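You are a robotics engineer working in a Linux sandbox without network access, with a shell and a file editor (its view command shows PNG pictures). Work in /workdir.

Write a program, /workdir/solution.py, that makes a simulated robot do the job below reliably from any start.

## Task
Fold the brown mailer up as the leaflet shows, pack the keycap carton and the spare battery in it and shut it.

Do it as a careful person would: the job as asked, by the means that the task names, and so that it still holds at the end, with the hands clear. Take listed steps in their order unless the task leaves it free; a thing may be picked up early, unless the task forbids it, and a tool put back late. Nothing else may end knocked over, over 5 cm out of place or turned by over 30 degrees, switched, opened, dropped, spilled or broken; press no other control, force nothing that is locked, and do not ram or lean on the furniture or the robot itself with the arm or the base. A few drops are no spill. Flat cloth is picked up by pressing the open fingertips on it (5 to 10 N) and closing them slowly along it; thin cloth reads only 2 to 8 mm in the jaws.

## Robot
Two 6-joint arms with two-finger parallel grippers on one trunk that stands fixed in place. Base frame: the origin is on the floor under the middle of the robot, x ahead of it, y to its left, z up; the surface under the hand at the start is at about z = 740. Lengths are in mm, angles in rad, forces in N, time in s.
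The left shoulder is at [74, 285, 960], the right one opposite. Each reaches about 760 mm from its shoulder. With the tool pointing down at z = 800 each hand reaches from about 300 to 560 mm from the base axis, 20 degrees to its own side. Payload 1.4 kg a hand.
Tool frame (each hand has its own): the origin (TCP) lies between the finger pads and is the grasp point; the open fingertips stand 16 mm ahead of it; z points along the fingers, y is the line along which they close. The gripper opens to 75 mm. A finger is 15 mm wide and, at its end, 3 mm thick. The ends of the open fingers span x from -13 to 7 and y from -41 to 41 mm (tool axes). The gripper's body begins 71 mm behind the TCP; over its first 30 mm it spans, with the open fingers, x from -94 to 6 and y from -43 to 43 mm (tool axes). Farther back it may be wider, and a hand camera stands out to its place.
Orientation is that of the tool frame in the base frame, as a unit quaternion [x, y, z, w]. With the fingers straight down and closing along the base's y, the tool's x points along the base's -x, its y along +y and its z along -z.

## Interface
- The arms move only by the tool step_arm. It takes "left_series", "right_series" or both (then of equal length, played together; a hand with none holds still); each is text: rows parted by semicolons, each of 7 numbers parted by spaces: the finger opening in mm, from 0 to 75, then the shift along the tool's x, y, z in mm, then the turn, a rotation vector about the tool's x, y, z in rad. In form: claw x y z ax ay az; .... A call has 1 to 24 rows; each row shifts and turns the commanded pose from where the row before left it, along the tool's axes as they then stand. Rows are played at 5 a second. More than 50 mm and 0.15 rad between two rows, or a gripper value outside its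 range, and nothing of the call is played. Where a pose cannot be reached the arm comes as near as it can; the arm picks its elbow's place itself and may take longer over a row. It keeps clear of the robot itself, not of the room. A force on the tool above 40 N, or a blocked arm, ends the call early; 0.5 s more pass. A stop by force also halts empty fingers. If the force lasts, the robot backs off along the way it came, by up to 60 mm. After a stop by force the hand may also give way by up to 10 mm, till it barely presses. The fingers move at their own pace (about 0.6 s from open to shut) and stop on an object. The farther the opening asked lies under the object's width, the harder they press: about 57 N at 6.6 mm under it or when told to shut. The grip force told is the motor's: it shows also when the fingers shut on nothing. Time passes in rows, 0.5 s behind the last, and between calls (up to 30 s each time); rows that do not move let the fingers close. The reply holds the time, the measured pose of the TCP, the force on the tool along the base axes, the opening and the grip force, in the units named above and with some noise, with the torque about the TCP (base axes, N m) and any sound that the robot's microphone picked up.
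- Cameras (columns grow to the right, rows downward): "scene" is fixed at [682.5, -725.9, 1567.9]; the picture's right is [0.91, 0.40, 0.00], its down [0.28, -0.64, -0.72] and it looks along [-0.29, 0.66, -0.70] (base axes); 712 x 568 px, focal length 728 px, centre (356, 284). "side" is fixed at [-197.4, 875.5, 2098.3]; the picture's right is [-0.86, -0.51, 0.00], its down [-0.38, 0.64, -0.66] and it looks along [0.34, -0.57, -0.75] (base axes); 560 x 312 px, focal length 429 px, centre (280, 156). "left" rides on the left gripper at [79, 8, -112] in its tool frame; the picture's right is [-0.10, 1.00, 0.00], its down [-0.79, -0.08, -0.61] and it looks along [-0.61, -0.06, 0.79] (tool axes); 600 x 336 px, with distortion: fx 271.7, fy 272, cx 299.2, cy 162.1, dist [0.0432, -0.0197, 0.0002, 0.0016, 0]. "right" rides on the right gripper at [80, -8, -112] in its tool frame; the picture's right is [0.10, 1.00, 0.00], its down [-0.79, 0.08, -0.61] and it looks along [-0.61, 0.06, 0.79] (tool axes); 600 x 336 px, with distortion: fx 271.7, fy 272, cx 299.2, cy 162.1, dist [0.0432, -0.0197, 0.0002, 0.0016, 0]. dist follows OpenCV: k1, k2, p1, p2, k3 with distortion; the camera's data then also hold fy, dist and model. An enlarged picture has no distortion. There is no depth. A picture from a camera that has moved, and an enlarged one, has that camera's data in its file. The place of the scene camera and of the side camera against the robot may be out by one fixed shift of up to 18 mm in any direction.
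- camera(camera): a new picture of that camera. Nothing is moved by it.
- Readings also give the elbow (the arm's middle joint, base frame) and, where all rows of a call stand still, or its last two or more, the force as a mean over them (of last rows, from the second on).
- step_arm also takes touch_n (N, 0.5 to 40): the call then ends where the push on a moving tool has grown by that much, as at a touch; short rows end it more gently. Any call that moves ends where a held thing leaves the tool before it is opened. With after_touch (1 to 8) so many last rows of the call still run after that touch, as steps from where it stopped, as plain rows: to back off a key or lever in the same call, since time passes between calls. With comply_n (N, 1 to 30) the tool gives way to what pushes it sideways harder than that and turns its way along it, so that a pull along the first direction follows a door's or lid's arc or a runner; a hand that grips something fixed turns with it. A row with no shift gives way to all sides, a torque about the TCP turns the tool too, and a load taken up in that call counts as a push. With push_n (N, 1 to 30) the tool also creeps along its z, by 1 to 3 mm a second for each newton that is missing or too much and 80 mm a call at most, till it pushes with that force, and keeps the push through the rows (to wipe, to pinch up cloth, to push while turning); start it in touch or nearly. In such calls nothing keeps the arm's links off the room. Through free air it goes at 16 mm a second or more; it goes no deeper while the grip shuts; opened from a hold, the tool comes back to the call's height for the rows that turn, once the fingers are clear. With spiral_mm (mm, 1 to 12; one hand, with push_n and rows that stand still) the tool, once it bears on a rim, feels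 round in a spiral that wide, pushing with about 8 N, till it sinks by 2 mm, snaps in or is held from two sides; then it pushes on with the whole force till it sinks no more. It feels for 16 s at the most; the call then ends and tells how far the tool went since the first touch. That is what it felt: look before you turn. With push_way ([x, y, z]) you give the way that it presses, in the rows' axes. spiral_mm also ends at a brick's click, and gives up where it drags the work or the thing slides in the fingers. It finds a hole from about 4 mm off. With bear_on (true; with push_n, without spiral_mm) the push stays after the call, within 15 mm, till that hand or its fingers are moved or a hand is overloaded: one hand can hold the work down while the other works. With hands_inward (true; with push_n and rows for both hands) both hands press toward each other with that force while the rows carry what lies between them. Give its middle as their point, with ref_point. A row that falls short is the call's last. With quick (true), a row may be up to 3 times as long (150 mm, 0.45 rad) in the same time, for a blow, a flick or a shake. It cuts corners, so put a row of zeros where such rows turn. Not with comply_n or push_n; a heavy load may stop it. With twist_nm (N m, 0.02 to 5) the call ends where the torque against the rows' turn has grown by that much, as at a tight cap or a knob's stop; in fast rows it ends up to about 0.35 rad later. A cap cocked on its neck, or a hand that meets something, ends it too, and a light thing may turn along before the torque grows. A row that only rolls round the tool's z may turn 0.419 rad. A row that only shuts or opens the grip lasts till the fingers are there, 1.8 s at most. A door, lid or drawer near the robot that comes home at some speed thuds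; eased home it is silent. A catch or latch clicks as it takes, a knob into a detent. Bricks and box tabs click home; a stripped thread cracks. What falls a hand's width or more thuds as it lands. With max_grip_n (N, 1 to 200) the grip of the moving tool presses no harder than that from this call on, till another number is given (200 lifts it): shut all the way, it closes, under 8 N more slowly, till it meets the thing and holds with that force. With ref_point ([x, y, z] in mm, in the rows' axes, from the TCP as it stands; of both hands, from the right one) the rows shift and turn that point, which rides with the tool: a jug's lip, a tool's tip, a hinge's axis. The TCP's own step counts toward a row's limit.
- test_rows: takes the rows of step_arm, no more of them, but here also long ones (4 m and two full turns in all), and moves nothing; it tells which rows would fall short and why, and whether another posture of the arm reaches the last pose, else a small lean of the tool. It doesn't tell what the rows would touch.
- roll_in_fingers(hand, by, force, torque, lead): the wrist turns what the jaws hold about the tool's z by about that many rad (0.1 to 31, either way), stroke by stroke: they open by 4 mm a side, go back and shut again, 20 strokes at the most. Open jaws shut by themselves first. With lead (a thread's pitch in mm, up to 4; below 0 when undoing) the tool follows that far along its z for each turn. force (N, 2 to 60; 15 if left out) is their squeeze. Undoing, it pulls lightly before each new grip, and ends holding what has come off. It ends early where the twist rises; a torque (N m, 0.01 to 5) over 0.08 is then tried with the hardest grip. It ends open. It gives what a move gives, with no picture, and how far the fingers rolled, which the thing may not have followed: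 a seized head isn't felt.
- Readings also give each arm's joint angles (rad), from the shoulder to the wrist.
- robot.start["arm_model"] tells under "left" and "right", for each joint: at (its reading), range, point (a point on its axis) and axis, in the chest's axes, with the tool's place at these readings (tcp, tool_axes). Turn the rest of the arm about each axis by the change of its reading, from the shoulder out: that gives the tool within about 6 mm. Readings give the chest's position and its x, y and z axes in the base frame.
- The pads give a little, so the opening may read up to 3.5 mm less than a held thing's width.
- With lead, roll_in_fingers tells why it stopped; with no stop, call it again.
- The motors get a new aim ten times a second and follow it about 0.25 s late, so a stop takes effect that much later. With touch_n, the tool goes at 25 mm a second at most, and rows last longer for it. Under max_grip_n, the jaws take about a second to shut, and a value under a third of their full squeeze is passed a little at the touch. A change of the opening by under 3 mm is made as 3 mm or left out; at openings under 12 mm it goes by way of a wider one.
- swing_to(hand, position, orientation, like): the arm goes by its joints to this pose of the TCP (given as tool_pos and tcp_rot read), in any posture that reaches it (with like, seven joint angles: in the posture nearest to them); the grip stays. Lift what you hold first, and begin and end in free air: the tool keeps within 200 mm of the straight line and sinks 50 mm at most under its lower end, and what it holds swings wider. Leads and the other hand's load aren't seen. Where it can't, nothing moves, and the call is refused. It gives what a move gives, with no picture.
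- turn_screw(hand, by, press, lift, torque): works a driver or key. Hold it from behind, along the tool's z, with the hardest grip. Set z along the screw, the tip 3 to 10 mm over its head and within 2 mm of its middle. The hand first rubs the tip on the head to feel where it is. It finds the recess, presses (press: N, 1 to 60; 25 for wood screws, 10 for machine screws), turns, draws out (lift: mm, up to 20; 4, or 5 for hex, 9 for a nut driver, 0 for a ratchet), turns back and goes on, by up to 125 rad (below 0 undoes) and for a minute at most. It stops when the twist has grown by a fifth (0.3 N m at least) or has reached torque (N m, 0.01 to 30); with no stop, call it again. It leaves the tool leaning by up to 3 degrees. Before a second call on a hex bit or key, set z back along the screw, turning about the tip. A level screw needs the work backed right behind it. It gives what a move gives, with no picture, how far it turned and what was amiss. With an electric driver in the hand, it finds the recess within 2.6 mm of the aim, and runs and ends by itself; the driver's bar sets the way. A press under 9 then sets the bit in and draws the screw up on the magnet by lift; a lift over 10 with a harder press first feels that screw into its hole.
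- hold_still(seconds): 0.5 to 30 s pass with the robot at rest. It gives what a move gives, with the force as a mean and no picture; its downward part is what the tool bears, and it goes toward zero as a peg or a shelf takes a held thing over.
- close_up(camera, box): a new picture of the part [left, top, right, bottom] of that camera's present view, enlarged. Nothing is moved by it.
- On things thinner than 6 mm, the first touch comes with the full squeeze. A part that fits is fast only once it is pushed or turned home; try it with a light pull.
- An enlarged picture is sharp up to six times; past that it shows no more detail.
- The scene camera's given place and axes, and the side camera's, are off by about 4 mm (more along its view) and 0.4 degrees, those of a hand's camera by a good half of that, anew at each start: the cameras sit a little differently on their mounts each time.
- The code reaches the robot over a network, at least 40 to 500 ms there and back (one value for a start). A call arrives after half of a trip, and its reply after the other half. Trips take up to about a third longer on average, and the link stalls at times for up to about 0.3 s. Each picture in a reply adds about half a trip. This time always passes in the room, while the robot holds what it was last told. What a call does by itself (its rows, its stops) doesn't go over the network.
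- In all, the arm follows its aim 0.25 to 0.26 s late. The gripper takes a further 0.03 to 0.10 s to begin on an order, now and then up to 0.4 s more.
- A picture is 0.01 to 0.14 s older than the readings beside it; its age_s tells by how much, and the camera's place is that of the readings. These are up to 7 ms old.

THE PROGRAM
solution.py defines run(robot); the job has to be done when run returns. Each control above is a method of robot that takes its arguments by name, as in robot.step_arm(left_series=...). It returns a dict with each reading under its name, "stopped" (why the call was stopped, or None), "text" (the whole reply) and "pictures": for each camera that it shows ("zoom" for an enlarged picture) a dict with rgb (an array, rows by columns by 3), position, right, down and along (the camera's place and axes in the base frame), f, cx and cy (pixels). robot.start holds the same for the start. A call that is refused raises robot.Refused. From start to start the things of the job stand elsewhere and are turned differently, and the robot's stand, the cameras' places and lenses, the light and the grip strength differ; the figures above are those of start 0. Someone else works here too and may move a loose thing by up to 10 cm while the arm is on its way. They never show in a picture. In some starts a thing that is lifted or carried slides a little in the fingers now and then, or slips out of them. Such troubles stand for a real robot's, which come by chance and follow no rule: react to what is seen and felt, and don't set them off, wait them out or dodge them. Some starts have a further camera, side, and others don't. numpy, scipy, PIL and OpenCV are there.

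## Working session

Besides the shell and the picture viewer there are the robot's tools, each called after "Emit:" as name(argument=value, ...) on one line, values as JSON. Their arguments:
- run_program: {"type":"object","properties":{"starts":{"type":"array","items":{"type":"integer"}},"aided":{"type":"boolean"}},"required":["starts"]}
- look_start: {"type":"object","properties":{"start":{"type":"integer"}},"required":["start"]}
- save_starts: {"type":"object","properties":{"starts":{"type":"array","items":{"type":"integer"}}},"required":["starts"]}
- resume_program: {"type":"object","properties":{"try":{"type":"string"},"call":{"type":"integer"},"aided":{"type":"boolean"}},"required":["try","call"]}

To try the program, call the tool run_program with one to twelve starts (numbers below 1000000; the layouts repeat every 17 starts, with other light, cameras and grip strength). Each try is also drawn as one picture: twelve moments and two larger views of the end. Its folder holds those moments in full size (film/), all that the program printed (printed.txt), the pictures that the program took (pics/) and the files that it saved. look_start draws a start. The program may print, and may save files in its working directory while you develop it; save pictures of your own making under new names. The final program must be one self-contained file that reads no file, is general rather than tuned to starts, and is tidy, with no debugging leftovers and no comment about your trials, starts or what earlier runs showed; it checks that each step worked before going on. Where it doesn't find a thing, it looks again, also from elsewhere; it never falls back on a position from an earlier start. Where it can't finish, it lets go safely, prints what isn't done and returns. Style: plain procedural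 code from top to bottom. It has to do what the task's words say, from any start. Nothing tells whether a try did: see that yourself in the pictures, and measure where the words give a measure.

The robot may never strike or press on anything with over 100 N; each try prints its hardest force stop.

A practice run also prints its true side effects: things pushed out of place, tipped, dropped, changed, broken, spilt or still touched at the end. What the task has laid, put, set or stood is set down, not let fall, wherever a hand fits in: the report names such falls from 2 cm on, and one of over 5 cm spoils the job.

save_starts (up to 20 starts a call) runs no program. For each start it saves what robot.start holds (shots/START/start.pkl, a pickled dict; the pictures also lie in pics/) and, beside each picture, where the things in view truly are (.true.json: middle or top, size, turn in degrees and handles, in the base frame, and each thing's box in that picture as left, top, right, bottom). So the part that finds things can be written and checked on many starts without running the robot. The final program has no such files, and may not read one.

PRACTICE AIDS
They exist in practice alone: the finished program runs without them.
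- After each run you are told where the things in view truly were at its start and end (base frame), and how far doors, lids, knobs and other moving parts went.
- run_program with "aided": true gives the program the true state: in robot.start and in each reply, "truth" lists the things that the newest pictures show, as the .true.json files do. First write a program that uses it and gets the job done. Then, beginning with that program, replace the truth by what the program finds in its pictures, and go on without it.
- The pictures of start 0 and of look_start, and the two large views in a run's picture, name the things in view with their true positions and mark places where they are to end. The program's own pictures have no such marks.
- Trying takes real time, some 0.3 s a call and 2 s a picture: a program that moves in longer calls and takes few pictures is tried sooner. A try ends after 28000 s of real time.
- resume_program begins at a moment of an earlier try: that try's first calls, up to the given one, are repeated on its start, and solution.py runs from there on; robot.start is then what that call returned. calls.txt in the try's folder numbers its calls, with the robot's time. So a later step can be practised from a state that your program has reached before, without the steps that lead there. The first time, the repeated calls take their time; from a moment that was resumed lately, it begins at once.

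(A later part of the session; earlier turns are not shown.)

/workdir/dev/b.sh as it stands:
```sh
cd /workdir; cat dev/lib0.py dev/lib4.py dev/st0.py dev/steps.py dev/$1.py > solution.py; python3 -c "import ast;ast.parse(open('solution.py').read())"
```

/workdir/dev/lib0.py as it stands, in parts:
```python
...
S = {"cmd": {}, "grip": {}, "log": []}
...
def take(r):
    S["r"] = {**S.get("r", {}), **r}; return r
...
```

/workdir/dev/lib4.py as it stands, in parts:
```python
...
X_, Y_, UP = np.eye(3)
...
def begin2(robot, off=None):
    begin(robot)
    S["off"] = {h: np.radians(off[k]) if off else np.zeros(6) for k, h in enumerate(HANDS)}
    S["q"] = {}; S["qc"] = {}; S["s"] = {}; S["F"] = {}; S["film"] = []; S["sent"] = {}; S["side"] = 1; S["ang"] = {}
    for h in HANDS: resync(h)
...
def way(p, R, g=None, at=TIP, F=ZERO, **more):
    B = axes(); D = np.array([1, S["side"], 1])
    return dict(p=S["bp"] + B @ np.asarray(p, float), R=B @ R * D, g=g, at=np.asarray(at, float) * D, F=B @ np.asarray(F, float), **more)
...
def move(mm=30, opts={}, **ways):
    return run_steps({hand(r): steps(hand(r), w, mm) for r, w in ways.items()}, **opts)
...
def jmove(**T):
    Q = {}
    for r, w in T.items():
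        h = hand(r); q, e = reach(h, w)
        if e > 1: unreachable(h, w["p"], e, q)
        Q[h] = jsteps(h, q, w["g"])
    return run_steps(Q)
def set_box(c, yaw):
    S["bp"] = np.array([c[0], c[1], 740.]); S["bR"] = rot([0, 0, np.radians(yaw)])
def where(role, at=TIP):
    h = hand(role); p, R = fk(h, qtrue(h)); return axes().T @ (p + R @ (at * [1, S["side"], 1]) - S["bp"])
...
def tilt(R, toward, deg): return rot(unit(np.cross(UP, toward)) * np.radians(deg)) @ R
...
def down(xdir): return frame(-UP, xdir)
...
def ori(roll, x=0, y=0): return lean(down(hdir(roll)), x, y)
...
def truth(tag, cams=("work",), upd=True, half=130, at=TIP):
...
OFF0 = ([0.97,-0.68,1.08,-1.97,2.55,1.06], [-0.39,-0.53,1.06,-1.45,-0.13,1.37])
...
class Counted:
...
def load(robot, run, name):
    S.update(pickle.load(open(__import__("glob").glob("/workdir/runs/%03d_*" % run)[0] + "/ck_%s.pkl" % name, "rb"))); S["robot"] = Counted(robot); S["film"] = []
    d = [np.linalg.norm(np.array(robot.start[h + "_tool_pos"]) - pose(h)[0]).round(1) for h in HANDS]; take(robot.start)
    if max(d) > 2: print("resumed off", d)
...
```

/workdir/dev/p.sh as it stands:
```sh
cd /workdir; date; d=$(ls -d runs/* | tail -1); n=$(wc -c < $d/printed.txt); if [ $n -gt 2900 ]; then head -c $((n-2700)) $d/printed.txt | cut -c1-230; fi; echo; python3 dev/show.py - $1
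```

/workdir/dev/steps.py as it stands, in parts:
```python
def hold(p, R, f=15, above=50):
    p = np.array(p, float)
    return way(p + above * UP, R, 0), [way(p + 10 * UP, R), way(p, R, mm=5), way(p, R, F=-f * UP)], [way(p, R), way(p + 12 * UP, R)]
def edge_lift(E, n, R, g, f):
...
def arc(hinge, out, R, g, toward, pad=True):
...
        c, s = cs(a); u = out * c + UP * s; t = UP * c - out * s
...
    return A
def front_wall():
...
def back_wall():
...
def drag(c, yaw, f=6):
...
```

```bash
cd /workdir; cat dev/st0.py; cat dev/steps.py; cat dev/e18.py
```

```text
SCENE = {'scene': {'position': [682.5, -725.9, 1567.9], 'right': [0.9147, 0.4042, 0.0], 'down': [0.2816, -0.6373, -0.7174], 'along': [-0.29, 0.6561, -0.6967], 'f': 728.1, 'cx': 356.0, 'cy': 284.0, 'size': (568, 712)}, 'side': {'position': [-197.4, 875.5, 2098.3], 'right': [-0.8611, -0.5085, 0.0], 'down': [-0.3807, 0.6446, -0.663], 'along': [0.3371, -0.5709, -0.7486], 'f': 428.6, 'cx': 280.0, 'cy': 156.0, 'size': (312, 560)}}
ARM0 = {'arm_model': {'left': {'at': [0.82624, 0.40527, 0.0, 1.44199, 1.28631, 1.57725, 0.8224], 'range': [[-2.58309, 3.01942], [-1.53589, 2.05949], [0.0, 0.0], [0.03491, 3.05433], [-1.53589, 1.53589], [0.03491, 3.10669], [-2.05949, 2.05949]], 'point': [[60.0, 300.0, -40.9], [73.5, 285.3, 0.0], [73.5, 285.3, 0.0], [144.1, 208.7, 242.6], [314.9, 23.4, 233.5], [342.1, -6.1, 159.8], [315.7, 22.9, 124.2]], 'axis': [[0.0, 0.0, -1.0], [0.7354, 0.6776, 0.0], [0.0, 0.0, 0.0], [0.7354, 0.6776, 0.0], [0.7354, 0.6776, 0.0], [0.6776, -0.7354, 0.0082], [-0.0103, 0.0017, 0.9999]], 'slides': [False, False, False, False, False, False, False], 'tcp': [273.0, 22.8, -7.2], 'tool_axes': [[-0.9999, 0.0039, -0.0103], [0.0039, 1.0, -0.0016], [0.0103, -0.0017, -0.9999]]}, 'right': {'at': [-0.85312, 0.39776, 0.0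, 1.45543, 1.28037, 1.58232, -0.8498], 'range': [[-2.58309, 3.01942], [-1.53589, 2.05949], [0.0, 0.0], [0.03491, 3.05433], [-1.53589, 1.53589], [0.03491, 3.10669], [-2.05949, 2.05949]], 'point': [[60.0, -300.0, -40.9], [73.2, -315.0, 0.0], [73.2, -315.0, 0.0], [140.4, -392.1, 243.4], [306.2, -581.9, 232.7], [332.5, -612.1, 159.1], [306.4, -582.8, 123.5]], 'axis': [[0.0, 0.0, 1.0], [0.7533, 0.6577, 0.0], [0.0, 0.0, 0.0], [0.7533, 0.6577, 0.0], [0.7533, 0.6577, 0.0], [-0.6577, 0.7533, -0.008], [-0.0034, -0.0135, -0.9999]], 'slides': [False, False, False, False, False, False, False], 'tcp': [262.0, -584.5, -7.4], 'tool_axes': [[-1.0, 0.0033, 0.0033], [0.0032, 0.9999, -0.0135], [-0.0034, -0.0135, -0.9999]]}}, 'chest position': [0.1, -0.0, 960.1]}
def hold(p, R, f=15, above=50):
    p = np.array(p, float)
    return way(p + above * UP, R, 0), [way(p + 10 * UP, R), way(p, R, mm=5), way(p, R, F=-f * UP)], [way(p, R), way(p + 12 * UP, R)]
def edge_lift(E, n, R, g, f):
    at = face(R, n, g / 2) + [6, 0, 0]; T = lambda d, z, f=0, fz=0, **k: way(E + n * d + UP * z, R, g, at, -n * f + UP * fz, **k)
    return T(8, 35), [T(8, 6), T(8, -1, mm=4), T(-1, -1, mm=4)], [T(-2, -1, f * .6, -7, n=4), T(-2, -1, f, -2, n=3), T(-2, -1, f, 0, n=2)]
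def arc(hinge, out, R, g, toward, pad=True):
    def A(a, along, r, fr=0, ft=0, dz=0, R=R, g=g, mm=8, fx=0):
        c, s = cs(a); u = out * c + UP * s; t = UP * c - out * s
        return way(np.array(hinge, float) + along + u * r + UP * dz, R, g, face(R, toward, g / 2) + [6, 0, 0] if pad else face(R, toward, g / 2 + 2.5), t * ft - u * fr + X_ * fx, mm=mm, pad=1)
    return A
def front_wall():
    S['side'] = 1
    RH = tilt(down([-.3, -1, 0]), [-1, .3, 0], 35); PH = np.array([-10, 38, 2.]); h0, h1, h2 = hold(PH, RH, 16)
    K = lambda f: way(PH, RH, F=[0, -f, -16], n=4)
    R = ori(0, 0, -5); R1 = ori(0, 30, -5); a0, a1, a2 = edge_lift(np.array([46, -114.7, 0]), -Y_, R, 62, 10.5)
    jmove(hold=h0, work=a0); move(hold=h1, work=a1[:1]); move(work=a1[1:]); move(hold=[K(6.5)], work=a2)
    A = arc([46, -54, 0], -Y_, R, 62, -Y_)
    move(work=[A(a, 0, 58, 10.5, min(4.8, a / 3.5), -1, mm=2) for a in (8, 18, 28, 36)]); expect(front=35); truth("front 40", upd=False)
    expect(front=15); move(hold=[K(0)], work=[A(30, 0, 60, 3, 2), A(15, 0, 62), A(12, 0, 72)]); truth("front lifted"); need(front=(5, 99))
    move(work=[A(3, 0, 70), A(3, 0, 59, mm=4)])
    move(hold=[K(4)], work=[A(15, 0, 58, 6, 1, -12), A(35, 0, 59, 6, 4, -12, mm=4), A(55, 0, 60, 4, 4.5, -12, mm=5)]); expect(front=55); truth("front 55", upd=False)
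    move(hold=[K(3)], work=[A(70, 5 * X_, 60, 1, 4.5, -15, mm=5), A(90, 15 * X_, 46, 0, 5, R=R1, g=40)]); expect(front=90); truth("front 90", upd=False)
    expect(front=130); move(work=[A(120, 15 * X_, 50, 0, 5, R=R1, g=34), A(144, 15 * X_, 52, 0, 10, R=R1, g=34)]); truth("front pressed", ("work", "scene"), upd=False)
    wait(12); truth("front held", upd=False)
    expect(front=90); move(hold=[K(0)], work=[A(130, 15 * X_, 52, 0, 2, R=R1, g=34), A(100, 15 * X_, 52, R=R1, g=34), A(80, 15 * X_, 52, R=R1, g=34), A(80, 15 * X_, 100, R=R1, g=34, mm=20)]); truth("front rest")
    move(hold=h2 + [way([-40, 30, 90], RH)], work=[way([150, -20, 120], R1)])
def back_wall():
    S['side'] = 1
    n = np.array([.335, .942, 0]); e = np.array([.942, -.335, 0])
    RH = ori(180, -20, -26); R_in = ori(180, -20, -5); PH = np.array([-8, -16, 2.]); h0, h1, h2 = hold(PH, RH, 16)
    K = lambda f: way(PH, RH, F=f * n - 16 * UP, n=4)
    R = tilt(tilt(down(e), e, 10), n, 5); a0, a1, a2 = edge_lift(np.array([96, 207, 0]), n, R, 62, 5)
    jmove(hold=way(PH + [-25, 5, 80], R_in, 0), work=a0); move(hold=[way(PH + [0, 3, 10], R_in), way(PH + [0, 0, 8], RH)] + h1[1:], work=a1[:1])
    A = arc([0, 54, 0], Y_, R, 62, n); move(work=a1[1:]); move(hold=[K(2)], work=a2)
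    move(work=[A(a, 95 * X_, 150, 4.8, 1.7, -1, mm=4, fx=-1.7) for a in (10, 22)]); expect(back=22); truth("back 22", upd=False)
    move(work=[A(35, 95 * X_, 150, 4.8, 1.7, -1, mm=4, fx=-1.7)]); expect(back=35); truth("back peak", upd=False)
    expect(back=8); move(hold=[K(0)], work=[A(22, 95 * X_, 153, 1, .5, -2), A(15, 98 * X_, 160), A(15, 108 * X_, 165)])
    truth("back lifted"); need(back=(1.5, 99))
    R0 = tilt(down(e), e, 35); R1 = ori(0, 35, 0); R2 = ori(0, 35, 22)
    A = arc([0, 54, 0], Y_, R0, 0, -Y_, False)
    move(work=[A(20, 110 * X_, 180, mm=20), A(8, 105 * X_, 170, dz=-16, mm=15), A(8, 85 * X_, 160, dz=-16), A(8, 83 * X_, 158, 4, 0, -16)])
    expect(back=0); move(work=[A(25, 83 * X_, 156, 4, 1.5, -16, mm=6), A(45, 83 * X_, 154, 3, 1.5, -16), A(60, 83 * X_, 152, 2, 1.5, -16, mm=12),
                A(75, 83 * X_, 135, 1, 1.5, R=R1, mm=12), A(90, 83 * X_, 130, 1, 1.5, R=R2, mm=12), A(105, 80 * X_, 115, 1, 1.7, R=R2, mm=12), A(115, 70 * X_, 85, 1, 2.3, R=R2, mm=12), A(122, 62 * X_, 55, 1, 3.5, R=R2, mm=12), A(142, 62 * X_, 55, 0, 10, R=R2)])
    truth("back pressed", ("work",), upd=False)
    wait(12); truth("back held", upd=False)
    move(work=[A(125, 62 * X_, 55, 0, 2, R=R2), A(95, 62 * X_, 55, R=R2), A(60, 62 * X_, 55, R=R2, mm=15), A(60, 170 * X_, 60, R=R2, mm=40)])
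    expect(back=88, lid=-15); move(work=[way([190, 70, 55], R1), way([190, -15, 55], ori(0, 25, 0))]); truth("back rest", ("work", "scene"))
    move(hold=h2[:1] + [way(PH + [0, 3, 8], RH), way([-30, -5, 10], ori(180, -25, -10))]); truth("walls", ("work", "scene"))
def box_pose(): return S["bp"][:2].copy(), np.degrees(np.arctan2(S["bR"][1, 0], S["bR"][0, 0]))
def drag(c, yaw, f=6):
    S["side"] = 1; pts = np.array([[-170, -15, 2.], [170, -15, 2.]]); Rs = [ori(180, -20, 0), ori(0, 20, 0)]
    W = lambda dz, f=0, **k: [way(p + dz * UP, R, 0, F=-f * UP, **k) for p, R in zip(pts, Rs)]
    both = lambda P: move(left=[p[0] for p in P], right=[p[1] for p in P])
    jmove(left=W(60)[0], right=W(60)[1])
    for attempt in range(3):
        c0, y0 = box_pose()
        if np.linalg.norm(c - c0) < 6 and abs(yaw - y0) < 2: break
        P = [W(10), W(0, mm=5), W(0, f)]; N = int(max(3, np.linalg.norm(c - c0) / 12 + abs(yaw - y0) / 4))
        for k in range(1, N + 1):
            set_box(c0 + (np.array(c) - c0) * k / N, y0 + (yaw - y0) * k / N); w = W(0, n=1)
            for i in (0, 1): w[i]["F"] = unit(w[i]["p"] - P[-1][i]["p"]) * .4 * (f + .5) - f * UP
            P.append(w)
        both(P + [[dict(w, n=2) for w in P[-1]], W(0, f), W(0), W(30)]); truth("dragged", ("right",))
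    both([W(60)])
def main(robot):
    begin2(Counted(robot), OFF0); set_box([358.5, -97.5], -88.6)
    front_wall(); back_wall()
```

```bash
cd /workdir; cat dev/box.py; cat dev/dry.py; cat dev/t1.py; cat dev/clear.py
```

```text
def mirrored(half): return half + [(-x, y) for x, y in half[::-1]]
def panels():
    """name: (parent, point on the crease, direction from the crease outward, outline)"""
    P = {"base": (None, None, None, mirrored([(86, -54), (88.3, -54), (88.3, 54), (86, 54)])),
         "front": ("base", (0, -54), (0, -1), mirrored([(0.1, -103.6), (5.5, -105), (9.3, -109), (10.8, -114.7), (85, -114.7), (85, -54)])),
         "back": ("base", (0, 54), (0, 1), mirrored([(85, 54), (85, 115)])),
         "lid": ("back", (0, 115), (0, 1), mirrored([(76.7, 115), (76.7, 220)])),
         "tuck": ("lid", (0, 220), (0, 1), mirrored([(73, 220), (73, 252), (71.3, 261), (66.5, 268.5), (59, 273.5), (50, 275.3)]))}
    for s, k in ((1, "R"), (-1, "L")):
        side = lambda pts: [(s * x, y) for x, y in pts][::s]
        ear = [(85, 57), (131.8, 57), (135, 60.4), (135, 97), (109.8, 111.4), (85, 112.9)]
        P["fear" + k] = ("front", (s * 85, 0), (s, 0), side([(x, -y) for x, y in ear[::-1]]))
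        P["bear" + k] = ("back", (s * 85, 0), (s, 0), side(ear))
        P["wing" + k] = ("lid", (s * 76.7, 0), (s, 0), side([(76.7, 118), (86, 119.5), (94, 123.5), (102, 130), (129, 162.3), (129, 195.2), (76.7, 213.8)]))
        P["outer" + k] = ("base", (s * 88.3, 0), (s, 0), side([(88.3, -55.4), (149.3, -55.4), (149.3, 55.4), (88.3, 55.4)]))
        P["top" + k] = ("outer" + k, (s * 149.3, 0), (s, 0), side([(149.3, -51.6), (156.1, -51.6), (156.1, 51.6), (149.3, 51.6)]))
        P["inner" + k] = ("top" + k, (s * 156.1, 0), (s, 0), side([(156.1, -51.4), (215.3, -48.4), (215.3, -38), (218, -36), (218, -21), (215.3, -19), (215.3, 19), (218, 21), (218, 36), (215.3, 38), (215.3, 48.4), (156.1, 51.4)]))
    return P
PANELS = panels()
def folded(angle):
    """each panel's turn and shift in the box frame; flat points lie at z = 1.5"""
    T = {"base": (np.eye(3), np.zeros(3))}
    for n, (parent, at, out, _) in PANELS.items():
        if parent:
            Q = rot(np.radians(angle.get(n, 0)) * np.array([out[1], -out[0], 0.])); a = np.array([*at, 1.5]); R, t = T[parent]
            T[n] = (R @ Q, R @ (a - Q @ a) + t)
    return T
import sys
for f in ('lib0','lib4','st0','box','clear','steps'): exec(open('/workdir/dev/%s.py'%f).read())
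load_arms(ARM0)
def dry_start(c=(358.5,-97.5), yaw=-88.6, ang={}):
    S.update(off={h: np.zeros(6) for h in HANDS}, q={h: S["arm"][h]["at"].copy() for h in HANDS}, F={h: ZERO for h in HANDS}, grip={h: 75 for h in HANDS}, side=1, ang=dict(ang), sent={}); set_box(c, yaw)
def dry_load(run, name):
    S.update(pickle.load(open(__import__("glob").glob("/workdir/runs/%03d_*" % run)[0] + "/ck_%s.pkl" % name, "rb")))
FREE = 30
def run_steps(Q, **kw):
    n = max(len(s) for s in Q.values()); lim = {}; near = {}; gp = cg = (999, 0); dqm = (0, 0, ''); zmin = xmin = 999
    tree, N = scene_tree({k: round(v) for k, v in S["ang"].items()})
    for k in range(n):
        for h, st in Q.items():
            q, dq, g, F = st[min(k, len(st) - 1)]; S["q"][h] = q; S["F"][h] = F; S["grip"][h] = g; S["sent"][h] = q + dq
        if k % 2 and k < n - 1: continue
        X = {}; C = {}
        for h in HANDS:
            q = S["q"][h]; Xw, back = arm_pts(h, q, 2 * round(S["grip"][h] / 2)); X[h] = (Xw - S["bp"]) @ S["bR"]; C[h] = arm_pts(h, S["sent"].get(h, q), 2 * round(S["grip"][h] / 2))[0]
            if h not in Q: continue
            dqm = max(dqm, (np.degrees(np.abs(S["sent"][h] - q).max()), np.degrees(np.linalg.norm(rotvec(fk(h, q)[1] @ fk(h, S["sent"][h])[1].T))), h[0]))
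            L = S["arm"][h]["lim"]; qs = S["sent"][h]; m = np.minimum(qs - L[:, 0], L[:, 1] - qs); lim[h] = min(lim.get(h, (9, 0)), (m.min(), m.argmin()))
            zmin = min(zmin, X[h][back > 80, 2].min()); low = C[h][C[h][:, 2] < 915]; xmin = min(xmin, low[:, 0].min() if len(low) else 999)
            if tree:
                d, i = tree.query(X[h][back > FREE], distance_upper_bound=16); ok = np.isfinite(d)
                for p in set(N[i[ok]]): key = h[0] + ":" + p; near[key] = min(near.get(key, (99,)), (d[ok][N[i[ok]] == p].min() - 1.5, k))
        gp = min(gp, (cKDTree(X["left"]).query(X["right"], distance_upper_bound=80)[0].min(), k))
        cg = min(cg, (cKDTree(C["left"]).query(C["right"], distance_upper_bound=80)[0].min(), k))
    import inspect
    print("  line %d rows %d" % (inspect.stack()[2].lineno, n), " ".join("%s-lim%.2f(j%d)" % (h[0], *v) for h, v in lim.items() if v[0] < .25), "gap%.0f@%d" % gp if gp[0] < 45 else "", "CMD%.0f@%d" % cg if cg[0] < 45 else "", "dq%.1f/%.1f%s" % dqm if dqm[0] > 9.5 or dqm[1] > 16 else "", "z%.0f" % zmin if zmin < 30 else "", "x%.0f" % xmin if xmin < 200 else "", " ".join("%s %.0f@%d" % (k, *v) for k, v in sorted(near.items(), key=lambda t: t[1]) if v[0] < 10))
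    return True
def truth(tag, *a, **k): print("[%s]" % tag)
def wait(s): pass
def expect(**a): S["ang"].update({(k + ("R" if S["side"] > 0 else "L") if k not in PANELS else k): v for k, v in a.items()})
def qtrue(h): return S["q"][h]
def need(**k): pass
exec(open('/workdir/dev/dry.py').read())
for c,y in (((338,-60),-95),):
    print(c,y); dry_start(c,y); jmove(left=way([-170,-15,60],ori(180,-20,0),0),right=way([170,-15,60],ori(0,20,0),0)); front_wall(); back_wall()
import cv2, itertools
from functools import lru_cache
from scipy.spatial import cKDTree
def grid(a, b, s=5): return np.linspace(a, b, max(2, int(abs(b - a) / s) + 1))
@lru_cache(None)
def hand_pts(h, g):
    P = []
    for b in grid(0, 87, 4):
        t = min(24, 2.5 + .167 * b if b < 27 else 7 + .4 * (b - 27))
        for x in grid(max(-94, -6 - .93 * b - max(0, b - 47) * .4), 6.5, 6):
            for y in (g / 2, g / 2 + t): P += [(x, y, 16 - b), (x, -y, 16 - b)]
    for x in grid(-94, 6, 8):
        for y in grid(-43, 43, 8): P += [(x, y, -71), (x, y, -101)]
    for z in grid(-101, -195, 10):
        for a in grid(0, 6.1, .35): P.append((-44.5 + 33 * np.cos(a), 33 * np.sin(a), z))
    c = np.array([79, 8 if h == "left" else -8, -112.]); al = np.array([-.61, 0, .79]); dn = np.array([-.79, 0, -.61])
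    for a in (-13, 0, 13):
        for b in (-13, 0, 13):
            for d in (-28, -14, 0): P.append(c + a * dn + [0, b, 0] + d * al)
    for t in grid(0, 1, .08):
        for y in (-6, 6): P.append(np.array([-10, y, -115]) * (1 - t) + (c - 20 * al + [0, y, 0]) * t)
    return np.array(P, float)
def cyl(a, b, r):
    R = frame(b - a, [.3, .5, .1]); t = np.linspace(0, 2 * np.pi, 16, endpoint=False); ring = r * (np.outer(np.cos(t), R[:, 0]) + np.outer(np.sin(t), R[:, 1]))
    return np.vstack([a + (b - a) * s + ring for s in grid(0, 1, 12 / np.linalg.norm(b - a))] + [a + ring / 2, b + ring / 2])
def arm_pts(h, q, g):
    p, R, pts, axs = fk(h, q, True); P = hand_pts(h, g); w = p + R @ [-44.5, 0, -166]; d = unit(pts[4] - w)
    A = [P @ R.T + p, cyl(w - 40 * d, w + 90 * d, 33), cyl(pts[3] - 35 * axs[3], pts[3] + 35 * axs[3], 33), cyl(pts[3], w + 30 * d, 30), cyl(pts[3], pts[2], 42)]
    X = np.vstack(A); back = np.r_[16 - P[:, 2], np.full(len(X) - len(P), 300)]
    return X, back
FLAT = {}
for n, (_, _, _, o) in PANELS.items():
    o = np.array(o, "f4"); lo, hi = o.min(0), o.max(0)
    FLAT[n] = np.array([(x, y, 1.5) for x in grid(lo[0], hi[0], 3) for y in grid(lo[1], hi[1], 3) if cv2.pointPolygonTest(o, (float(x), float(y)), True) > -.5])
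_T = {}
def scene_tree(angles):
    key = repr(angles)
    if key not in _T:
        P = []; N = []
        for angle in angles if isinstance(angles, list) else [angles]:
            T = folded(angle)
            for n in PANELS:
                if abs(T[n][0][2, 2] - 1) + abs(T[n][1][2]) > .01: P.append(FLAT[n] @ T[n][0].T + T[n][1]); N += [n] * len(P[-1])
        _T[key] = (cKDTree(np.vstack(P)) if P else None, np.array(N))
    return _T[key]
def check(h, angles, p, R, g, at, free=25):
    q, e = reach(h, way(p, R, g, at)); lim = S["arm"][h]["lim"]; Xw, back = arm_pts(h, q, g); X = (Xw - S["bp"]) @ S["bR"]
    tree, N = scene_tree(angles); near = {}
    if tree:
        d, i = tree.query(X[back > free], distance_upper_bound=40); ok = np.isfinite(d)
        for n in set(N[i[ok]]): near[n] = d[ok][N[i[ok]] == n].min() - 1.5
    low = Xw[Xw[:, 2] < 915]
    return dict(e=e, q=q, lim=np.minimum(q - lim[:, 0], lim[:, 1] - q).min(), z=X[back > 80, 2].min(), near=near, xmin=low[:, 0].min() if len(low) else 999, X=X)
def text(h, c): return "%s e%.0f lim%.2f q3=%.2f z%.0f x%.0f " % (h[0], c["e"], c["lim"], c["q"][2], c["z"], c["xmin"]) + " ".join("%s:%.0f" % (n, v) for n, v in sorted(c["near"].items(), key=lambda t: t[1]) if v < 16)
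def gap(a, b): return cKDTree(a["X"]).query(b["X"], distance_upper_bound=150)[0].min()
def report(tag, angles, free=25, **H):
    C = {h: check(h, angles, *a, free) for h, a in H.items()}
    print(tag, "|", " | ".join(text(h, c) for h, c in C.items()), "| gap %.0f" % gap(*C.values()) if len(C) == 2 else "")
def search(tag, h, angles, p, g, toward, off, rolls, lx, ly, other=None, free=25, top=5, maxlean=45):
    out = []
    for r, x, y in itertools.product(rolls, lx, ly):
        R = lean(down(hdir(r)), x, y)
        if -R[2, 2] < np.cos(np.radians(maxlean)): continue
        c = check(h, angles, p, R, g, face(R, toward, off), free); gp = gap(c, other) if other else 150
        sc = min([40, *c["near"].values(), c["z"] - 10, c["xmin"] - 170, c["lim"] * 100, 40 - 10 * c["e"], gp - 20])
        out.append((sc, r, x, y, text(h, c) + (" gap%.0f" % gp if other else "")))
    print(tag)
    for o in sorted(out, key=lambda o: -o[0])[:top]: print("   %.0f roll %d lean %d %d : %s" % o)
```

```bash
cd /workdir; cat > dev/e18.py <<'E'
def main(robot):
    begin2(Counted(robot), OFF0); set_box([358.5, -97.5], -88.6)
    drag(np.array([338, -60]), -95)
    front_wall(); back_wall()
E
python3 dev/t1.py; sh dev/b.sh e18; cat dev/show.py
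```

```text
(338, -60) -95
  line 3 rows 14       
  line 17 rows 11  gap42@10 CMD42@10   x180 
  line 17 rows 8  gap38@0 CMD38@0 dq10.1/11.7l  x180 
  line 17 rows 5      x180 
  line 17 rows 9   CMD26@8   x195 
  line 19 rows 21  gap44@8 CMD13@20 dq10.3/15.3r   
[front 40]
  line 20 rows 7  gap44@4 CMD23@0 dq10.1/11.7l  x179 
[front lifted]
  line 21 rows 5  gap44@4    x179 
  line 22 rows 13  gap44@4 CMD21@12 dq9.6/12.1l   
[front 55]
  line 23 rows 9  gap39@2 CMD21@2    
[front 90]
  line 24 rows 7       r:front 9@6
[front pressed]
[front held]
  line 26 rows 13    dq10.1/11.7l   
[front rest]
  line 27 rows 8       
  line 34 rows 12       
  line 34 rows 13    dq8.6/16.7l  x182 l:front -1@6
  line 35 rows 5       
  line 35 rows 9      x184 l:front -1@0
  line 36 rows 15       
[back 22]
  line 37 rows 9       
[back peak]
  line 38 rows 10    dq8.6/16.7l  x182 l:front -1@0
[back lifted]
  line 42 rows 13       r:wingR 6@12
  line 43 rows 39  gap36@38 CMD38@38    
[back pressed]
[back held]
  line 47 rows 13  gap41@0 CMD44@0    
  line 48 rows 7       
[back rest]
  line 49 rows 8      x187 l:front -1@0
[walls]
import pickle,cv2,numpy as np,sys,glob
d=sorted(glob.glob('/workdir/runs/*'))[-1] if len(sys.argv)<2 or sys.argv[1]=='-' else glob.glob('/workdir/runs/%03d_*'%int(sys.argv[1]))[0]
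F=pickle.load(open(d+'/film.pkl','rb'))
sel=[F[i] for i in eval(sys.argv[2])] if len(sys.argv)>2 else F
n=len(sel); cols=1 if n==1 else 2 if n<=4 else 3 if n<=9 else 4; W=min(712,1500//cols); H=int(W*.8)
ims=[]
for f in sel:
    im=f[2]['rgb'][:,:,::-1]; s=min(W/im.shape[1],H/im.shape[0]); im=cv2.resize(im,None,fx=s,fy=s,interpolation=cv2.INTER_AREA)
    c=np.zeros((H,W,3),'u1'); c[:im.shape[0],:im.shape[1]]=im[:H,:W]; cv2.putText(c,f[0],(5,20),0,.6,(0,255,0),2); ims.append(c)
while len(ims)%cols: ims.append(ims[0]*0)
cv2.imwrite('/workdir/pics/v.png',np.vstack([np.hstack(ims[i:i+cols]) for i in range(0,len(ims),cols)]))
print(d,len(F))
```

View /workdir/start0/pics/000_scene.png

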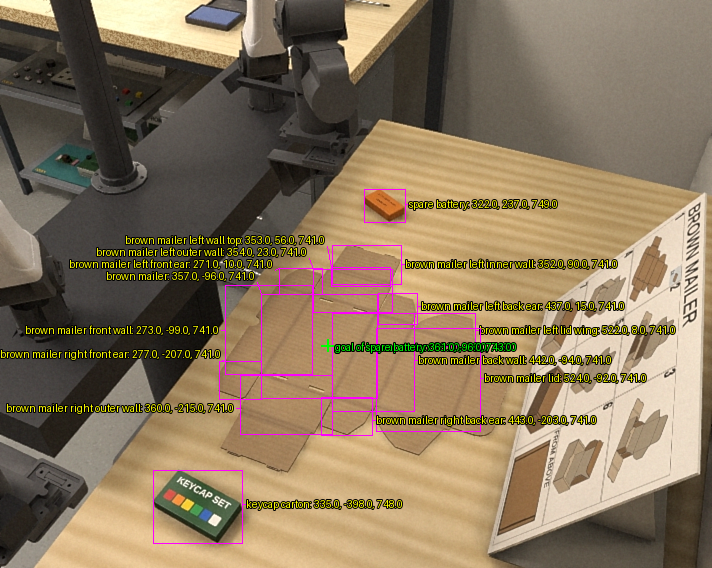

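```bash
cd /workdir; sed -i 's/PH = np.array(\[-10, 38, 2.\])/PH = np.array([-14, 38, 2.])/; s/np.array(\[46, -114.7, 0\])/np.array([48, -114.7, 0])/; s/arc(\[46, -54, 0\]/arc([48, -54, 0]/' dev/steps.py; python3 dev/t1.py | head -8; sh dev/b.sh e18
```

```text
(338, -60) -95
  line 3 rows 14       
  line 17 rows 11      x180 
  line 17 rows 8  gap43@0 CMD43@0 dq10.1/11.6l  x180 
  line 17 rows 5      x180 
  line 17 rows 9   CMD30@4   x195 
  line 19 rows 21   CMD18@20 dq10.3/15.3r   
[front 40]
```

Emit:
run_program(starts=[0], aided=true)

```text
start 0: the program ran to its end; ended at 33 s after 19 calls; force stops 0; side effects: spares box is still touched; picture: runs/038_start0/film.png
truly, at the start (base frame, mm): brown mailer middle [357.0, -96.0, 741.0], turned -88.0 degrees; keycap carton middle [335.0, -398.0, 748.0], turned -5.0 degrees; brown mailer inside top [361.0, -96.0, 743.0], turned -88.0 degrees; spare battery middle [322.0, 237.0, 749.0], turned -27.0 degrees; brown mailer left front ear middle [271.0, 10.0, 741.0], turned to -0.0 degrees (shut 90.0, open 0.0); brown mailer left outer wall middle [354.0, 23.0, 741.0], turned to -0.0 degrees (shut 90.0, open 0.0); brown mailer left wall top middle [353.0, 56.0, 741.0], turned to 0.0 degrees (shut 90.0, open 0.0); brown mailer left inner wall middle [352.0, 90.0, 741.0], turned to 0.0 degrees (shut 90.0, open 0.0); brown mailer front wall middle [273.0, -99.0, 741.0], turned to 0.0 degrees (shut 90.0, open 0.0); brown mailer left back ear middle [437.0, 15.0, 741.0], turned to 0.0 degrees (shut 90.0, open 0.0); brown mailer back wall middle [442.0, -94.0, 741.0], turned to -0.0 degrees (shut 90.0, open 0.0); brown mailer right front ear middle [277.0, -207.0, 741.0], turned to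 -0.0 degrees (shut 90.0, open 0.0); brown mailer left lid wing middle [522.0, 8.0, 741.0], turned to 0.0 degrees (shut 90.0, open 0.0); brown mailer right outer wall middle [360.0, -215.0, 741.0], turned to -0.0 degrees (shut 90.0, open 0.0); brown mailer lid middle [524.0, -92.0, 741.0], turned to -0.0 degrees (shut 90.0, open 0.0); brown mailer right back ear middle [443.0, -203.0, 741.0], turned to 0.0 degrees (shut 90.0, open 0.0)
truly, at the end (base frame, mm): brown mailer middle [344.0, -66.0, 741.0], turned -91.0 degrees; keycap carton middle [335.0, -398.0, 748.0], turned -5.0 degrees; brown mailer inside top [348.0, -66.0, 743.0], turned -91.0 degrees; spare battery middle [322.0, 237.0, 749.0], turned -27.0 degrees; brown mailer front wall middle [259.0, -64.0, 742.0], turned to 0.1 degrees (shut 90.0, open 0.0); brown mailer back wall middle [428.0, -67.0, 742.0], turned to 0.0 degrees (shut 90.0, open 0.0); brown mailer right front ear middle [259.0, -173.0, 742.0], turned to 0.1 degrees (shut 90.0, open 0.0); brown mailer left back ear middle [428.0, 42.0, 742.0], turned to 0.1 degrees (shut 90.0, open 0.0); brown mailer left outer wall middle [345.0, 53.0, 742.0], turned to 0.2 degrees (shut 90.0, open 0.0); brown mailer lid middle [511.0, -68.0, 742.0], turned to 0.1 degrees (shut 90.0, open 0.0); brown mailer right outer wall middle [342.0, -185.0, 742.0], turned to 0.3 degrees (shut 90.0, open 0.0); brown mailer left wall top middle [346.0, 87.0, 742.0], turned to -0.2 degrees (shut 90.0, open 0.0); brown mailer right back ear middle [425.0, -176.0, 742.0], turned to 0.1 degrees (shut 90.0, open 0.0); brown mailer left lid wing middle [513.0, 31.0, 742.0], turned to 0.0 degrees (shut 90.0, open 0.0); brown mailer left front ear middle [262.0, 44.0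, 742.0], turned to 0.0 degrees (shut 90.0, open 0.0); brown mailer right wall top middle [341.0, -219.0, 742.0], turned to -0.1 degrees (shut 90.0, open 0.0)
truly, parts that move: brown mailer left front ear turns from 90 (shut) to 0 (open) degrees: -0 at the start, -0 to -0 on the way, 0 at the end; brown mailer left outer wall turns from 90 (shut) to 0 (open) degrees: -0 at the start, -0 to 0.2 on the way, 0.2 at the end; brown mailer left wall top turns from 90 (shut) to 0 (open) degrees: 0 at the start, -0.2 to 0 on the way, -0.2 at the end; brown mailer left inner wall turns from 90 (shut) to 0 (open) degrees: 0 at the start, 0 to 0.2 on the way, 0.2 at the end; brown mailer front wall turns from 90 (shut) to 0 (open) degrees: 0 at the start, 0 to 0.1 on the way, 0.1 at the end; brown mailer left back ear turns from 90 (shut) to 0 (open) degrees: 0 at the start, 0 to 0.1 on the way, 0.1 at the end; brown mailer back wall turns from 90 (shut) to 0 (open) degrees: -0 at the start, -0 to -0 on the way, 0 at the end; brown mailer right front ear turns from 90 (shut) to 0 (open) degrees: -0 at the start, -0 to 0.1 on the way, 0.1 at the end
[dragged t=8 #3] box [12  9  1] +1  | H -180 -20 33 (-1 0 -0) W 159 -25 32 (-0.1 -0.6 1.2)
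[dragged t=11 #5] box [7 6 1] +1  | H -173 -17 32 (-1 -0 1) W 165 -23 32 (-0.2 -0.2 -0.7)
[dragged t=15 #7] box [4 4 1] +0  | H -171 -19 33 (-1 -0 1) W 166 -18 33 (-0.2 -0.3 -0.4)
[front 40 t=30 #14] box [3 4 0] +3  | H -15 34 -0 (-1 -7 -14) W 18 -7 52 (0.2 0.4 0.8)
[front lifted t=32 #16] box [3 4 0] +3  | H -15 38 1 (0 -1 -15) W 37 -101 15 (-0.3 -0.3 1.7)
NEED front
[halt t=32 #19] box [0 0 0] +0  | H -15 38 1 (0 -1 -15) W 37 -101 15 (-0.3 -0.3 1.7)
```

```bash
cd /workdir; sh dev/p.sh "[2,3,4,7]"; sed -n 1,20p runs/038_start0/calls.txt | cut -c1-150
```

```text
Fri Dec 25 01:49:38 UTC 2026

/workdir/runs/038_start0 8
1 3.6 s step_arm
2 7.7 s step_arm
3 7.8 s camera
4 11.3 s step_arm
5 11.4 s camera
6 14.9 s step_arm
7 15.1 s camera
8 15.9 s step_arm
9 18.8 s step_arm
10 21.2 s step_arm
11 22.9 s step_arm
12 25.3 s step_arm
13 30.1 s step_arm
14 30.3 s camera
15 32.4 s step_arm
16 32.5 s camera
17 32.7 s camera
18 32.8 s camera
19 33.0 s close_up
```

View /workdir/pics/v.png

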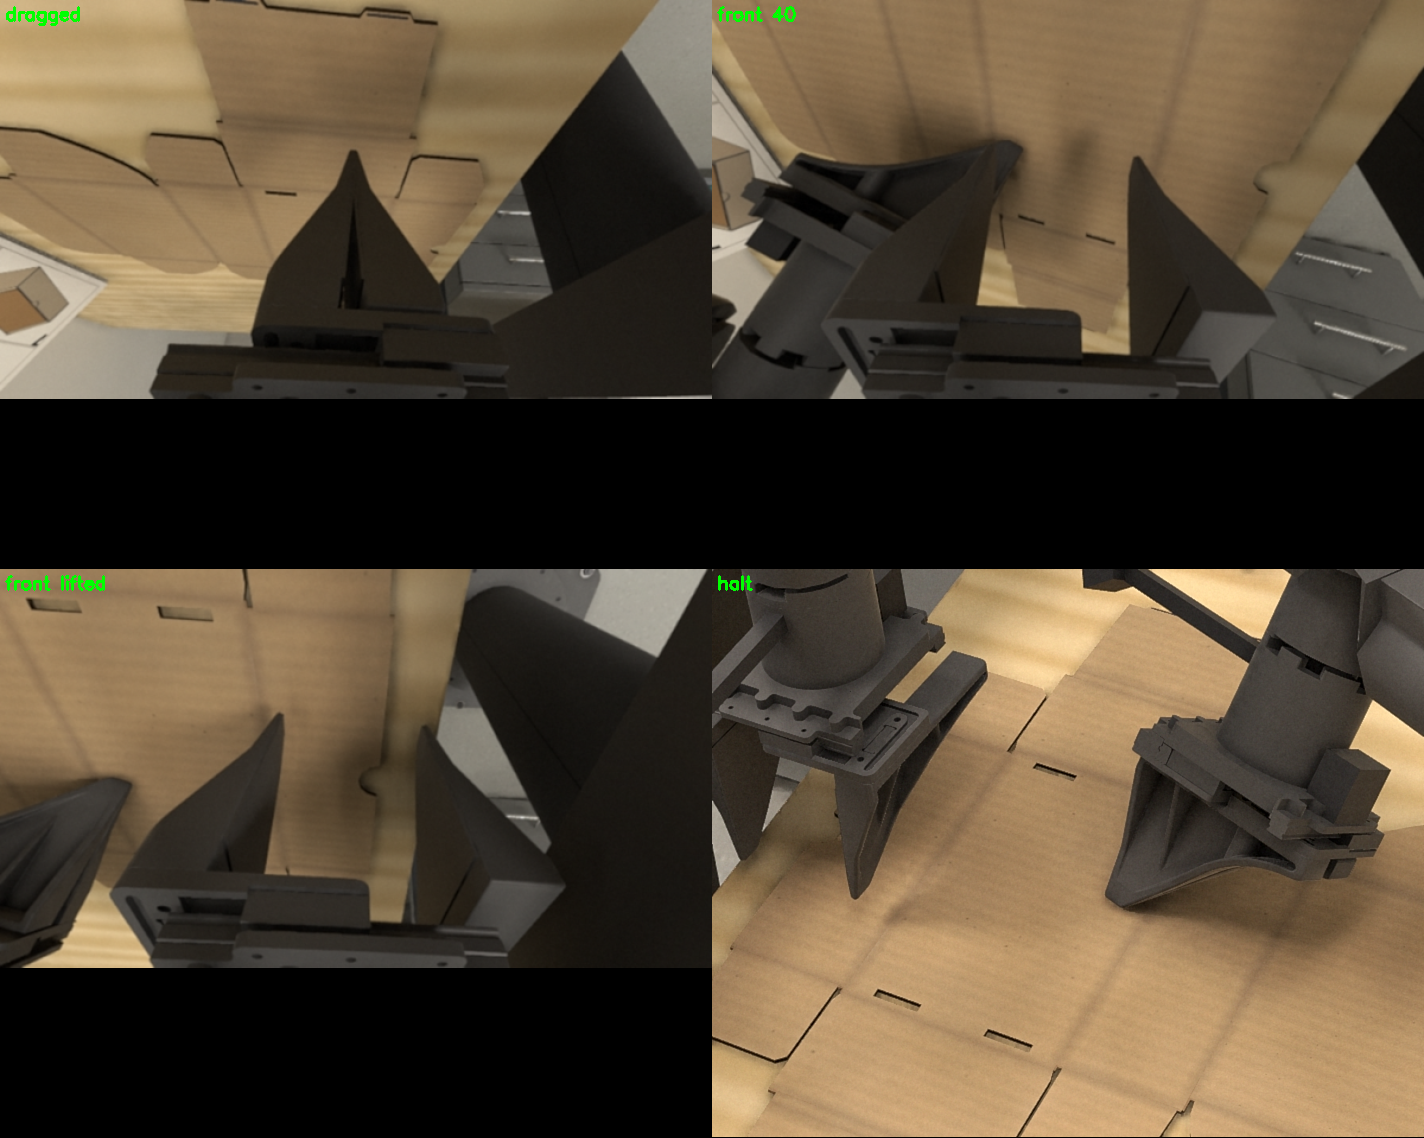

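```bash
cd /workdir; cat > dev/e19.py <<'E'
def main(robot):
    load(robot, 38, 7)
    S['side'] = 1
    pts = np.array([[-170, -15, 2.], [170, -15, 2.]]); Rs = [ori(180, -20, 0), ori(0, 20, 0)]
    move(left=[way(pts[0] + 60 * UP, Rs[0], 0)], right=[way(pts[1] + 60 * UP, Rs[1], 0)])
    RH = tilt(down([-.3, -1, 0]), [-1, .3, 0], 35); PH = np.array([-14, 38, 2.]); h0, h1, h2 = hold(PH, RH, 16)
    K = lambda f: way(PH, RH, F=[0, -f, -16], n=4)
    R = ori(0, 0, -5); R1 = ori(0, 30, -5); a0, a1, a2 = edge_lift(np.array([48, -114.7, 0]), -Y_, R, 62, 10.5)
    at = a0["at"]
    def T(tag):
        truth(tag, upd=False, at=at); print("   other finger", where("work", at * [1, -1, 1]).round(1), "tip", where("work", at).round(1))
    jmove(hold=h0, work=a0); move(hold=h1, work=a1[:1]); T("a"); move(work=a1[1:2]); T("b"); move(work=a1[2:]); T("c"); move(hold=[K(6.5)], work=a2[:1]); T("d"); move(work=a2[1:]); T("e")
    A = arc([48, -54, 0], -Y_, R, 62, -Y_)
    for a in (4, 8, 13, 18):
        move(work=[A(a, 0, 58, 10.5, min(4.8, a / 3.5), -1, mm=2)]); T("f%d" % a)
E
sh dev/b.sh e19
```

```text
(no output)
```

Emit:
resume_program(try="038_start0", call=7, aided=true)

```text
start 0: the program ran to its end; ended at 33 s after 20 calls; force stops 0; side effects: spares box is still touched; spares box front is still touched; picture: runs/039_start0/film.png
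truly, at the start (base frame, mm): brown mailer middle [357.0, -96.0, 741.0], turned -88.0 degrees; keycap carton middle [335.0, -398.0, 748.0], turned -5.0 degrees; brown mailer inside top [361.0, -96.0, 743.0], turned -88.0 degrees; spare battery middle [322.0, 237.0, 749.0], turned -27.0 degrees; brown mailer left front ear middle [271.0, 10.0, 741.0], turned to -0.0 degrees (shut 90.0, open 0.0); brown mailer left outer wall middle [354.0, 23.0, 741.0], turned to -0.0 degrees (shut 90.0, open 0.0); brown mailer left wall top middle [353.0, 56.0, 741.0], turned to 0.0 degrees (shut 90.0, open 0.0); brown mailer left inner wall middle [352.0, 90.0, 741.0], turned to 0.0 degrees (shut 90.0, open 0.0); brown mailer front wall middle [273.0, -99.0, 741.0], turned to 0.0 degrees (shut 90.0, open 0.0); brown mailer left back ear middle [437.0, 15.0, 741.0], turned to 0.0 degrees (shut 90.0, open 0.0); brown mailer back wall middle [442.0, -94.0, 741.0], turned to -0.0 degrees (shut 90.0, open 0.0); brown mailer right front ear middle [277.0, -207.0, 741.0], turned to -0.0 degrees (shut 90.0, open 0.0); brown mailer left lid wing middle [522.0, 8.0, 741.0], turned to 0.0 degrees (shut 90.0, open 0.0); brown mailer right outer wall middle [360.0, -215.0, 741.0], turned to -0.0 degrees (shut 90.0, open 0.0); brown mailer lid middle [524.0, -92.0, 741.0], turned to -0.0 degrees (shut 90.0, open 0.0); brown mailer right back ear middle [443.0, -203.0, 741.0], turned to 0.0 degrees (shut 90.0, open 0.0)
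truly, at the end (base frame, mm): brown mailer middle [343.0, -65.0, 742.0], turned -92.0 degrees; keycap carton middle [335.0, -398.0, 748.0], turned -5.0 degrees; brown mailer inside top [347.0, -65.0, 743.0], turned -92.0 degrees; spare battery middle [322.0, 237.0, 749.0], turned -27.0 degrees; brown mailer front wall middle [259.0, -62.0, 749.0], turned to 12.8 degrees (shut 90.0, open 0.0); brown mailer back wall middle [427.0, -68.0, 741.0], turned to 0.5 degrees (shut 90.0, open 0.0); brown mailer right front ear middle [257.0, -171.0, 749.0], turned to 0.0 degrees (shut 90.0, open 0.0); brown mailer left back ear middle [429.0, 41.0, 742.0], turned to 0.0 degrees (shut 90.0, open 0.0); brown mailer left outer wall middle [346.0, 54.0, 742.0], turned to 0.2 degrees (shut 90.0, open 0.0); brown mailer right outer wall middle [339.0, -184.0, 742.0], turned to 0.4 degrees (shut 90.0, open 0.0); brown mailer lid middle [510.0, -70.0, 742.0], turned to -0.0 degrees (shut 90.0, open 0.0); brown mailer left wall top middle [347.0, 88.0, 742.0], turned to -0.2 degrees (shut 90.0, open 0.0); brown mailer right back ear middle [422.0, -176.0, 742.0], turned to 0.2 degrees (shut 90.0, open 0.0); brown mailer right wall top middle [338.0, -218.0, 742.0], turned to -0.1 degrees (shut 90.0, open 0.0); brown mailer left front ear middle [264.0, 46.0, 749.0], turned to 0.0 degrees (shut 90.0, open 0.0); brown mailer left lid wing middle [513.0, 29.0, 742.0], turned to 0.0 degrees (shut 90.0, open 0.0)
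truly, parts that move: brown mailer left front ear turns from 90 (shut) to 0 (open) degrees: -0 at the start, -0 to -0 on the way, 0 at the end; brown mailer left outer wall turns from 90 (shut) to 0 (open) degrees: -0 at the start, -0 to 0.2 on the way, 0.2 at the end; brown mailer left wall top turns from 90 (shut) to 0 (open) degrees: 0 at the start, -0.2 to 0 on the way, -0.2 at the end; brown mailer left inner wall turns from 90 (shut) to 0 (open) degrees: 0 at the start, 0 to 0.2 on the way, 0.2 at the end; brown mailer front wall turns from 90 (shut) to 0 (open) degrees: 0 at the start, 0 to 12.8 on the way, 12.8 at the end; brown mailer left back ear turns from 90 (shut) to 0 (open) degrees: 0 at the start, 0 to 0 on the way, 0 at the end; brown mailer back wall turns from 90 (shut) to 0 (open) degrees: -0 at the start, -0 to 0.5 on the way, 0.5 at the end; brown mailer right front ear turns from 90 (shut) to 0 (open) degrees: -0 at the start, -0 to -0 on the way, 0 at the end
[a t=21 #11] box [0 0 0] +0  | H -15 37 1 (-0 -0 -14) W 50 -126 3 (-0.2 0.0 2.5)
   other finger [ 49.9 -63.9   8.5] tip [  49.9 -125.7    3.2]
[b t=23 #13] box [0 0 0] +0  | H -15 37 1 (-0 -0 -15) W 49 -126 1 (0.1 0.3 -1.9)
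   other finger [ 49.  -64.    6.1] tip [  49.1 -125.8    0.7]
[c t=24 #15] box [0 0 0] +0  | H -15 37 1 (-0 -0 -15) W 50 -122 1 (0.2 1.4 -2.5)
   other finger [ 50.1 -60.3   4.6] tip [  49.9 -122.1    0.8]
[d t=26 #17] box [1 0 0] +0  | H -16 33 1 (-0 -7 -14) W 50 -118 1 (0.0 7.1 -9.3)
   other finger [ 49.7 -56.3   4.7] tip [  50.2 -118.2    0.7]
[e t=27 #19] box [1 0 0] +1  | H -16 32 -0 (-0 -7 -14) W 50 -109 1 (-0.6 10.0 -2.2)
   other finger [ 49.7 -47.7   7.2] tip [  50.4 -109.4    1.5]
[f4 t=29 #21] box [1 0 0] +1 front=2 | H -16 32 -0 (-0 -7 -14) W 50 -109 3 (-0.7 10.0 -0.0)
   other finger [ 49.8 -47.7   9. ] tip [  50.5 -109.4    3.3]
[f8 t=30 #23] box [1 1 1] +1 front=5 | H -16 32 -0 (-0 -7 -14) W 51 -108 7 (-0.7 10.0 1.3)
   other finger [ 50.6 -46.7  12.7] tip [  51.3 -108.4    6.9]
[f13 t=32 #25] box [2 2 1] +2 front=9 | H -16 33 -0 (-0 -7 -14) W 54 -105 11 (-1.3 9.7 2.3)
   other finger [ 53.1 -43.7  17.6] tip [  53.9 -105.3   11.2]
[f18 t=33 #27] box [2 3 1] +2 tilt 1 front=13 | H -16 33 -0 (-0 -7 -14) W 55 -104 16 (-1.5 10.1 1.9)
   other finger [ 53.9 -42.3  22.6] tip [  54.9 -104.    16.3]
```

```bash
cd /workdir; ls runs/038_start0 runs/038_start0/film runs/038_start0/pics | head -60; ls runs | tail -5; python3 -c "
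import pickle;d=pickle.load(open('shots/0/start.pkl','rb'));print(d.keys());print(d['text'][:1500])"
```

```text
runs/038_start0:
calls.txt
ck_14.pkl
ck_16.pkl
ck_19.pkl
ck_3.pkl
ck_5.pkl
ck_7.pkl
film
film.pkl
film.png
pics
printed.txt
solution.py

runs/038_start0/film:
00_0s.png
01_0s.png
02_8s.png
03_8s.png
04_15s.png
05_15s.png
06_21s.png
07_21s.png
08_30s.png
09_30s.png
10_33s.png
11_33s.png

runs/038_start0/pics:
000_left.json
000_left.png
000_right.json
000_right.png
000_scene.json
000_scene.png
000_side.json
000_side.png
004_right.json
004_right.png
006_right.json
006_right.png
009_right.json
009_right.png
018_right.json
018_right.png
020_right.json
020_right.png
021_left.json
021_left.png
022_right.json
022_right.png
023_zoom.json
023_zoom.png
035_start0
036_start0
037_start0
038_start0
039_start0
dict_keys(['stopped', 'text', 't', 'left_tool_pos', 'left_tcp_rot', 'left_contact_force', 'left_wrist_torque', 'left_grip_width', 'left_gripper_force', 'left_joint angles', 'left_elbow', 'right_tool_pos', 'right_tcp_rot', 'right_contact_force', 'right_wrist_torque', 'right_grip_width', 'right_gripper_force', 'right_joint angles', 'right_elbow', 'chest position', 'chest axes', 'pictures', 'arm_model'])
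t: 0.0
left_tool_pos: [273.0, 22.8, 952.7]
left_tcp_rot: [0.002, 1.0, -0.001, 0.005]
left_contact_force: [-1.2, -0.4, -0.2]
left_wrist_torque: [0.0, -0.02, -0.01]
left_grip_width: 75.0
left_gripper_force: 0.1
left_joint angles: [0.826, 0.405, 0.0, 1.442, 1.286, 1.578, 0.822]
left_elbow: [143.9, 208.8, 1203.0]
right_tool_pos: [261.9, -584.5, 952.7]
right_tcp_rot: [0.002, 1.0, -0.007, -0.002]
right_contact_force: [0.0, 0.7, -0.3]
right_wrist_torque: [-0.03, 0.0, 0.01]
right_grip_width: 75.0
right_gripper_force: 0.1
right_joint angles: [-0.853, 0.398, 0.0, 1.456, 1.281, 1.583, -0.85]
right_elbow: [140.1, -392.0, 1203.0]
chest position: [0.1, -0.0, 960.1]
chest axes: [[1.0, 0.0, 0.0], [0.0, 1.0, 0.0], [0.0, 0.0, 1.0]]
```

```bash
cd /workdir; cat > dev/e19.py <<'E'
def main(robot):
    S.update(pickle.load(open("/workdir/runs/038_start0/ck_7.pkl", "rb"))); S["robot"] = Counted(robot); S["film"] = []; take(robot.start); S["sent"] = {}
    R = ori(0, 0, -5); a0, a1, a2 = edge_lift(np.array([48, -114.7, 0]), -Y_, R, 62, 10.5); at = a0["at"]
    truth("x", upd=False, at=at); print("   other finger", where("work", at * [1, -1, 1]).round(1), "tip", where("work", at).round(1), S["r"]["right_grip_width"])
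    r = robot.close_up(camera="right", box=[330, 80, 480, 164]); S["film"].append(("z", "z", r["pictures"]["zoom"])); pickle.dump(S["film"], open("film.pkl", "wb"))
E
sh dev/b.sh e19
```

```text
(no output)
```

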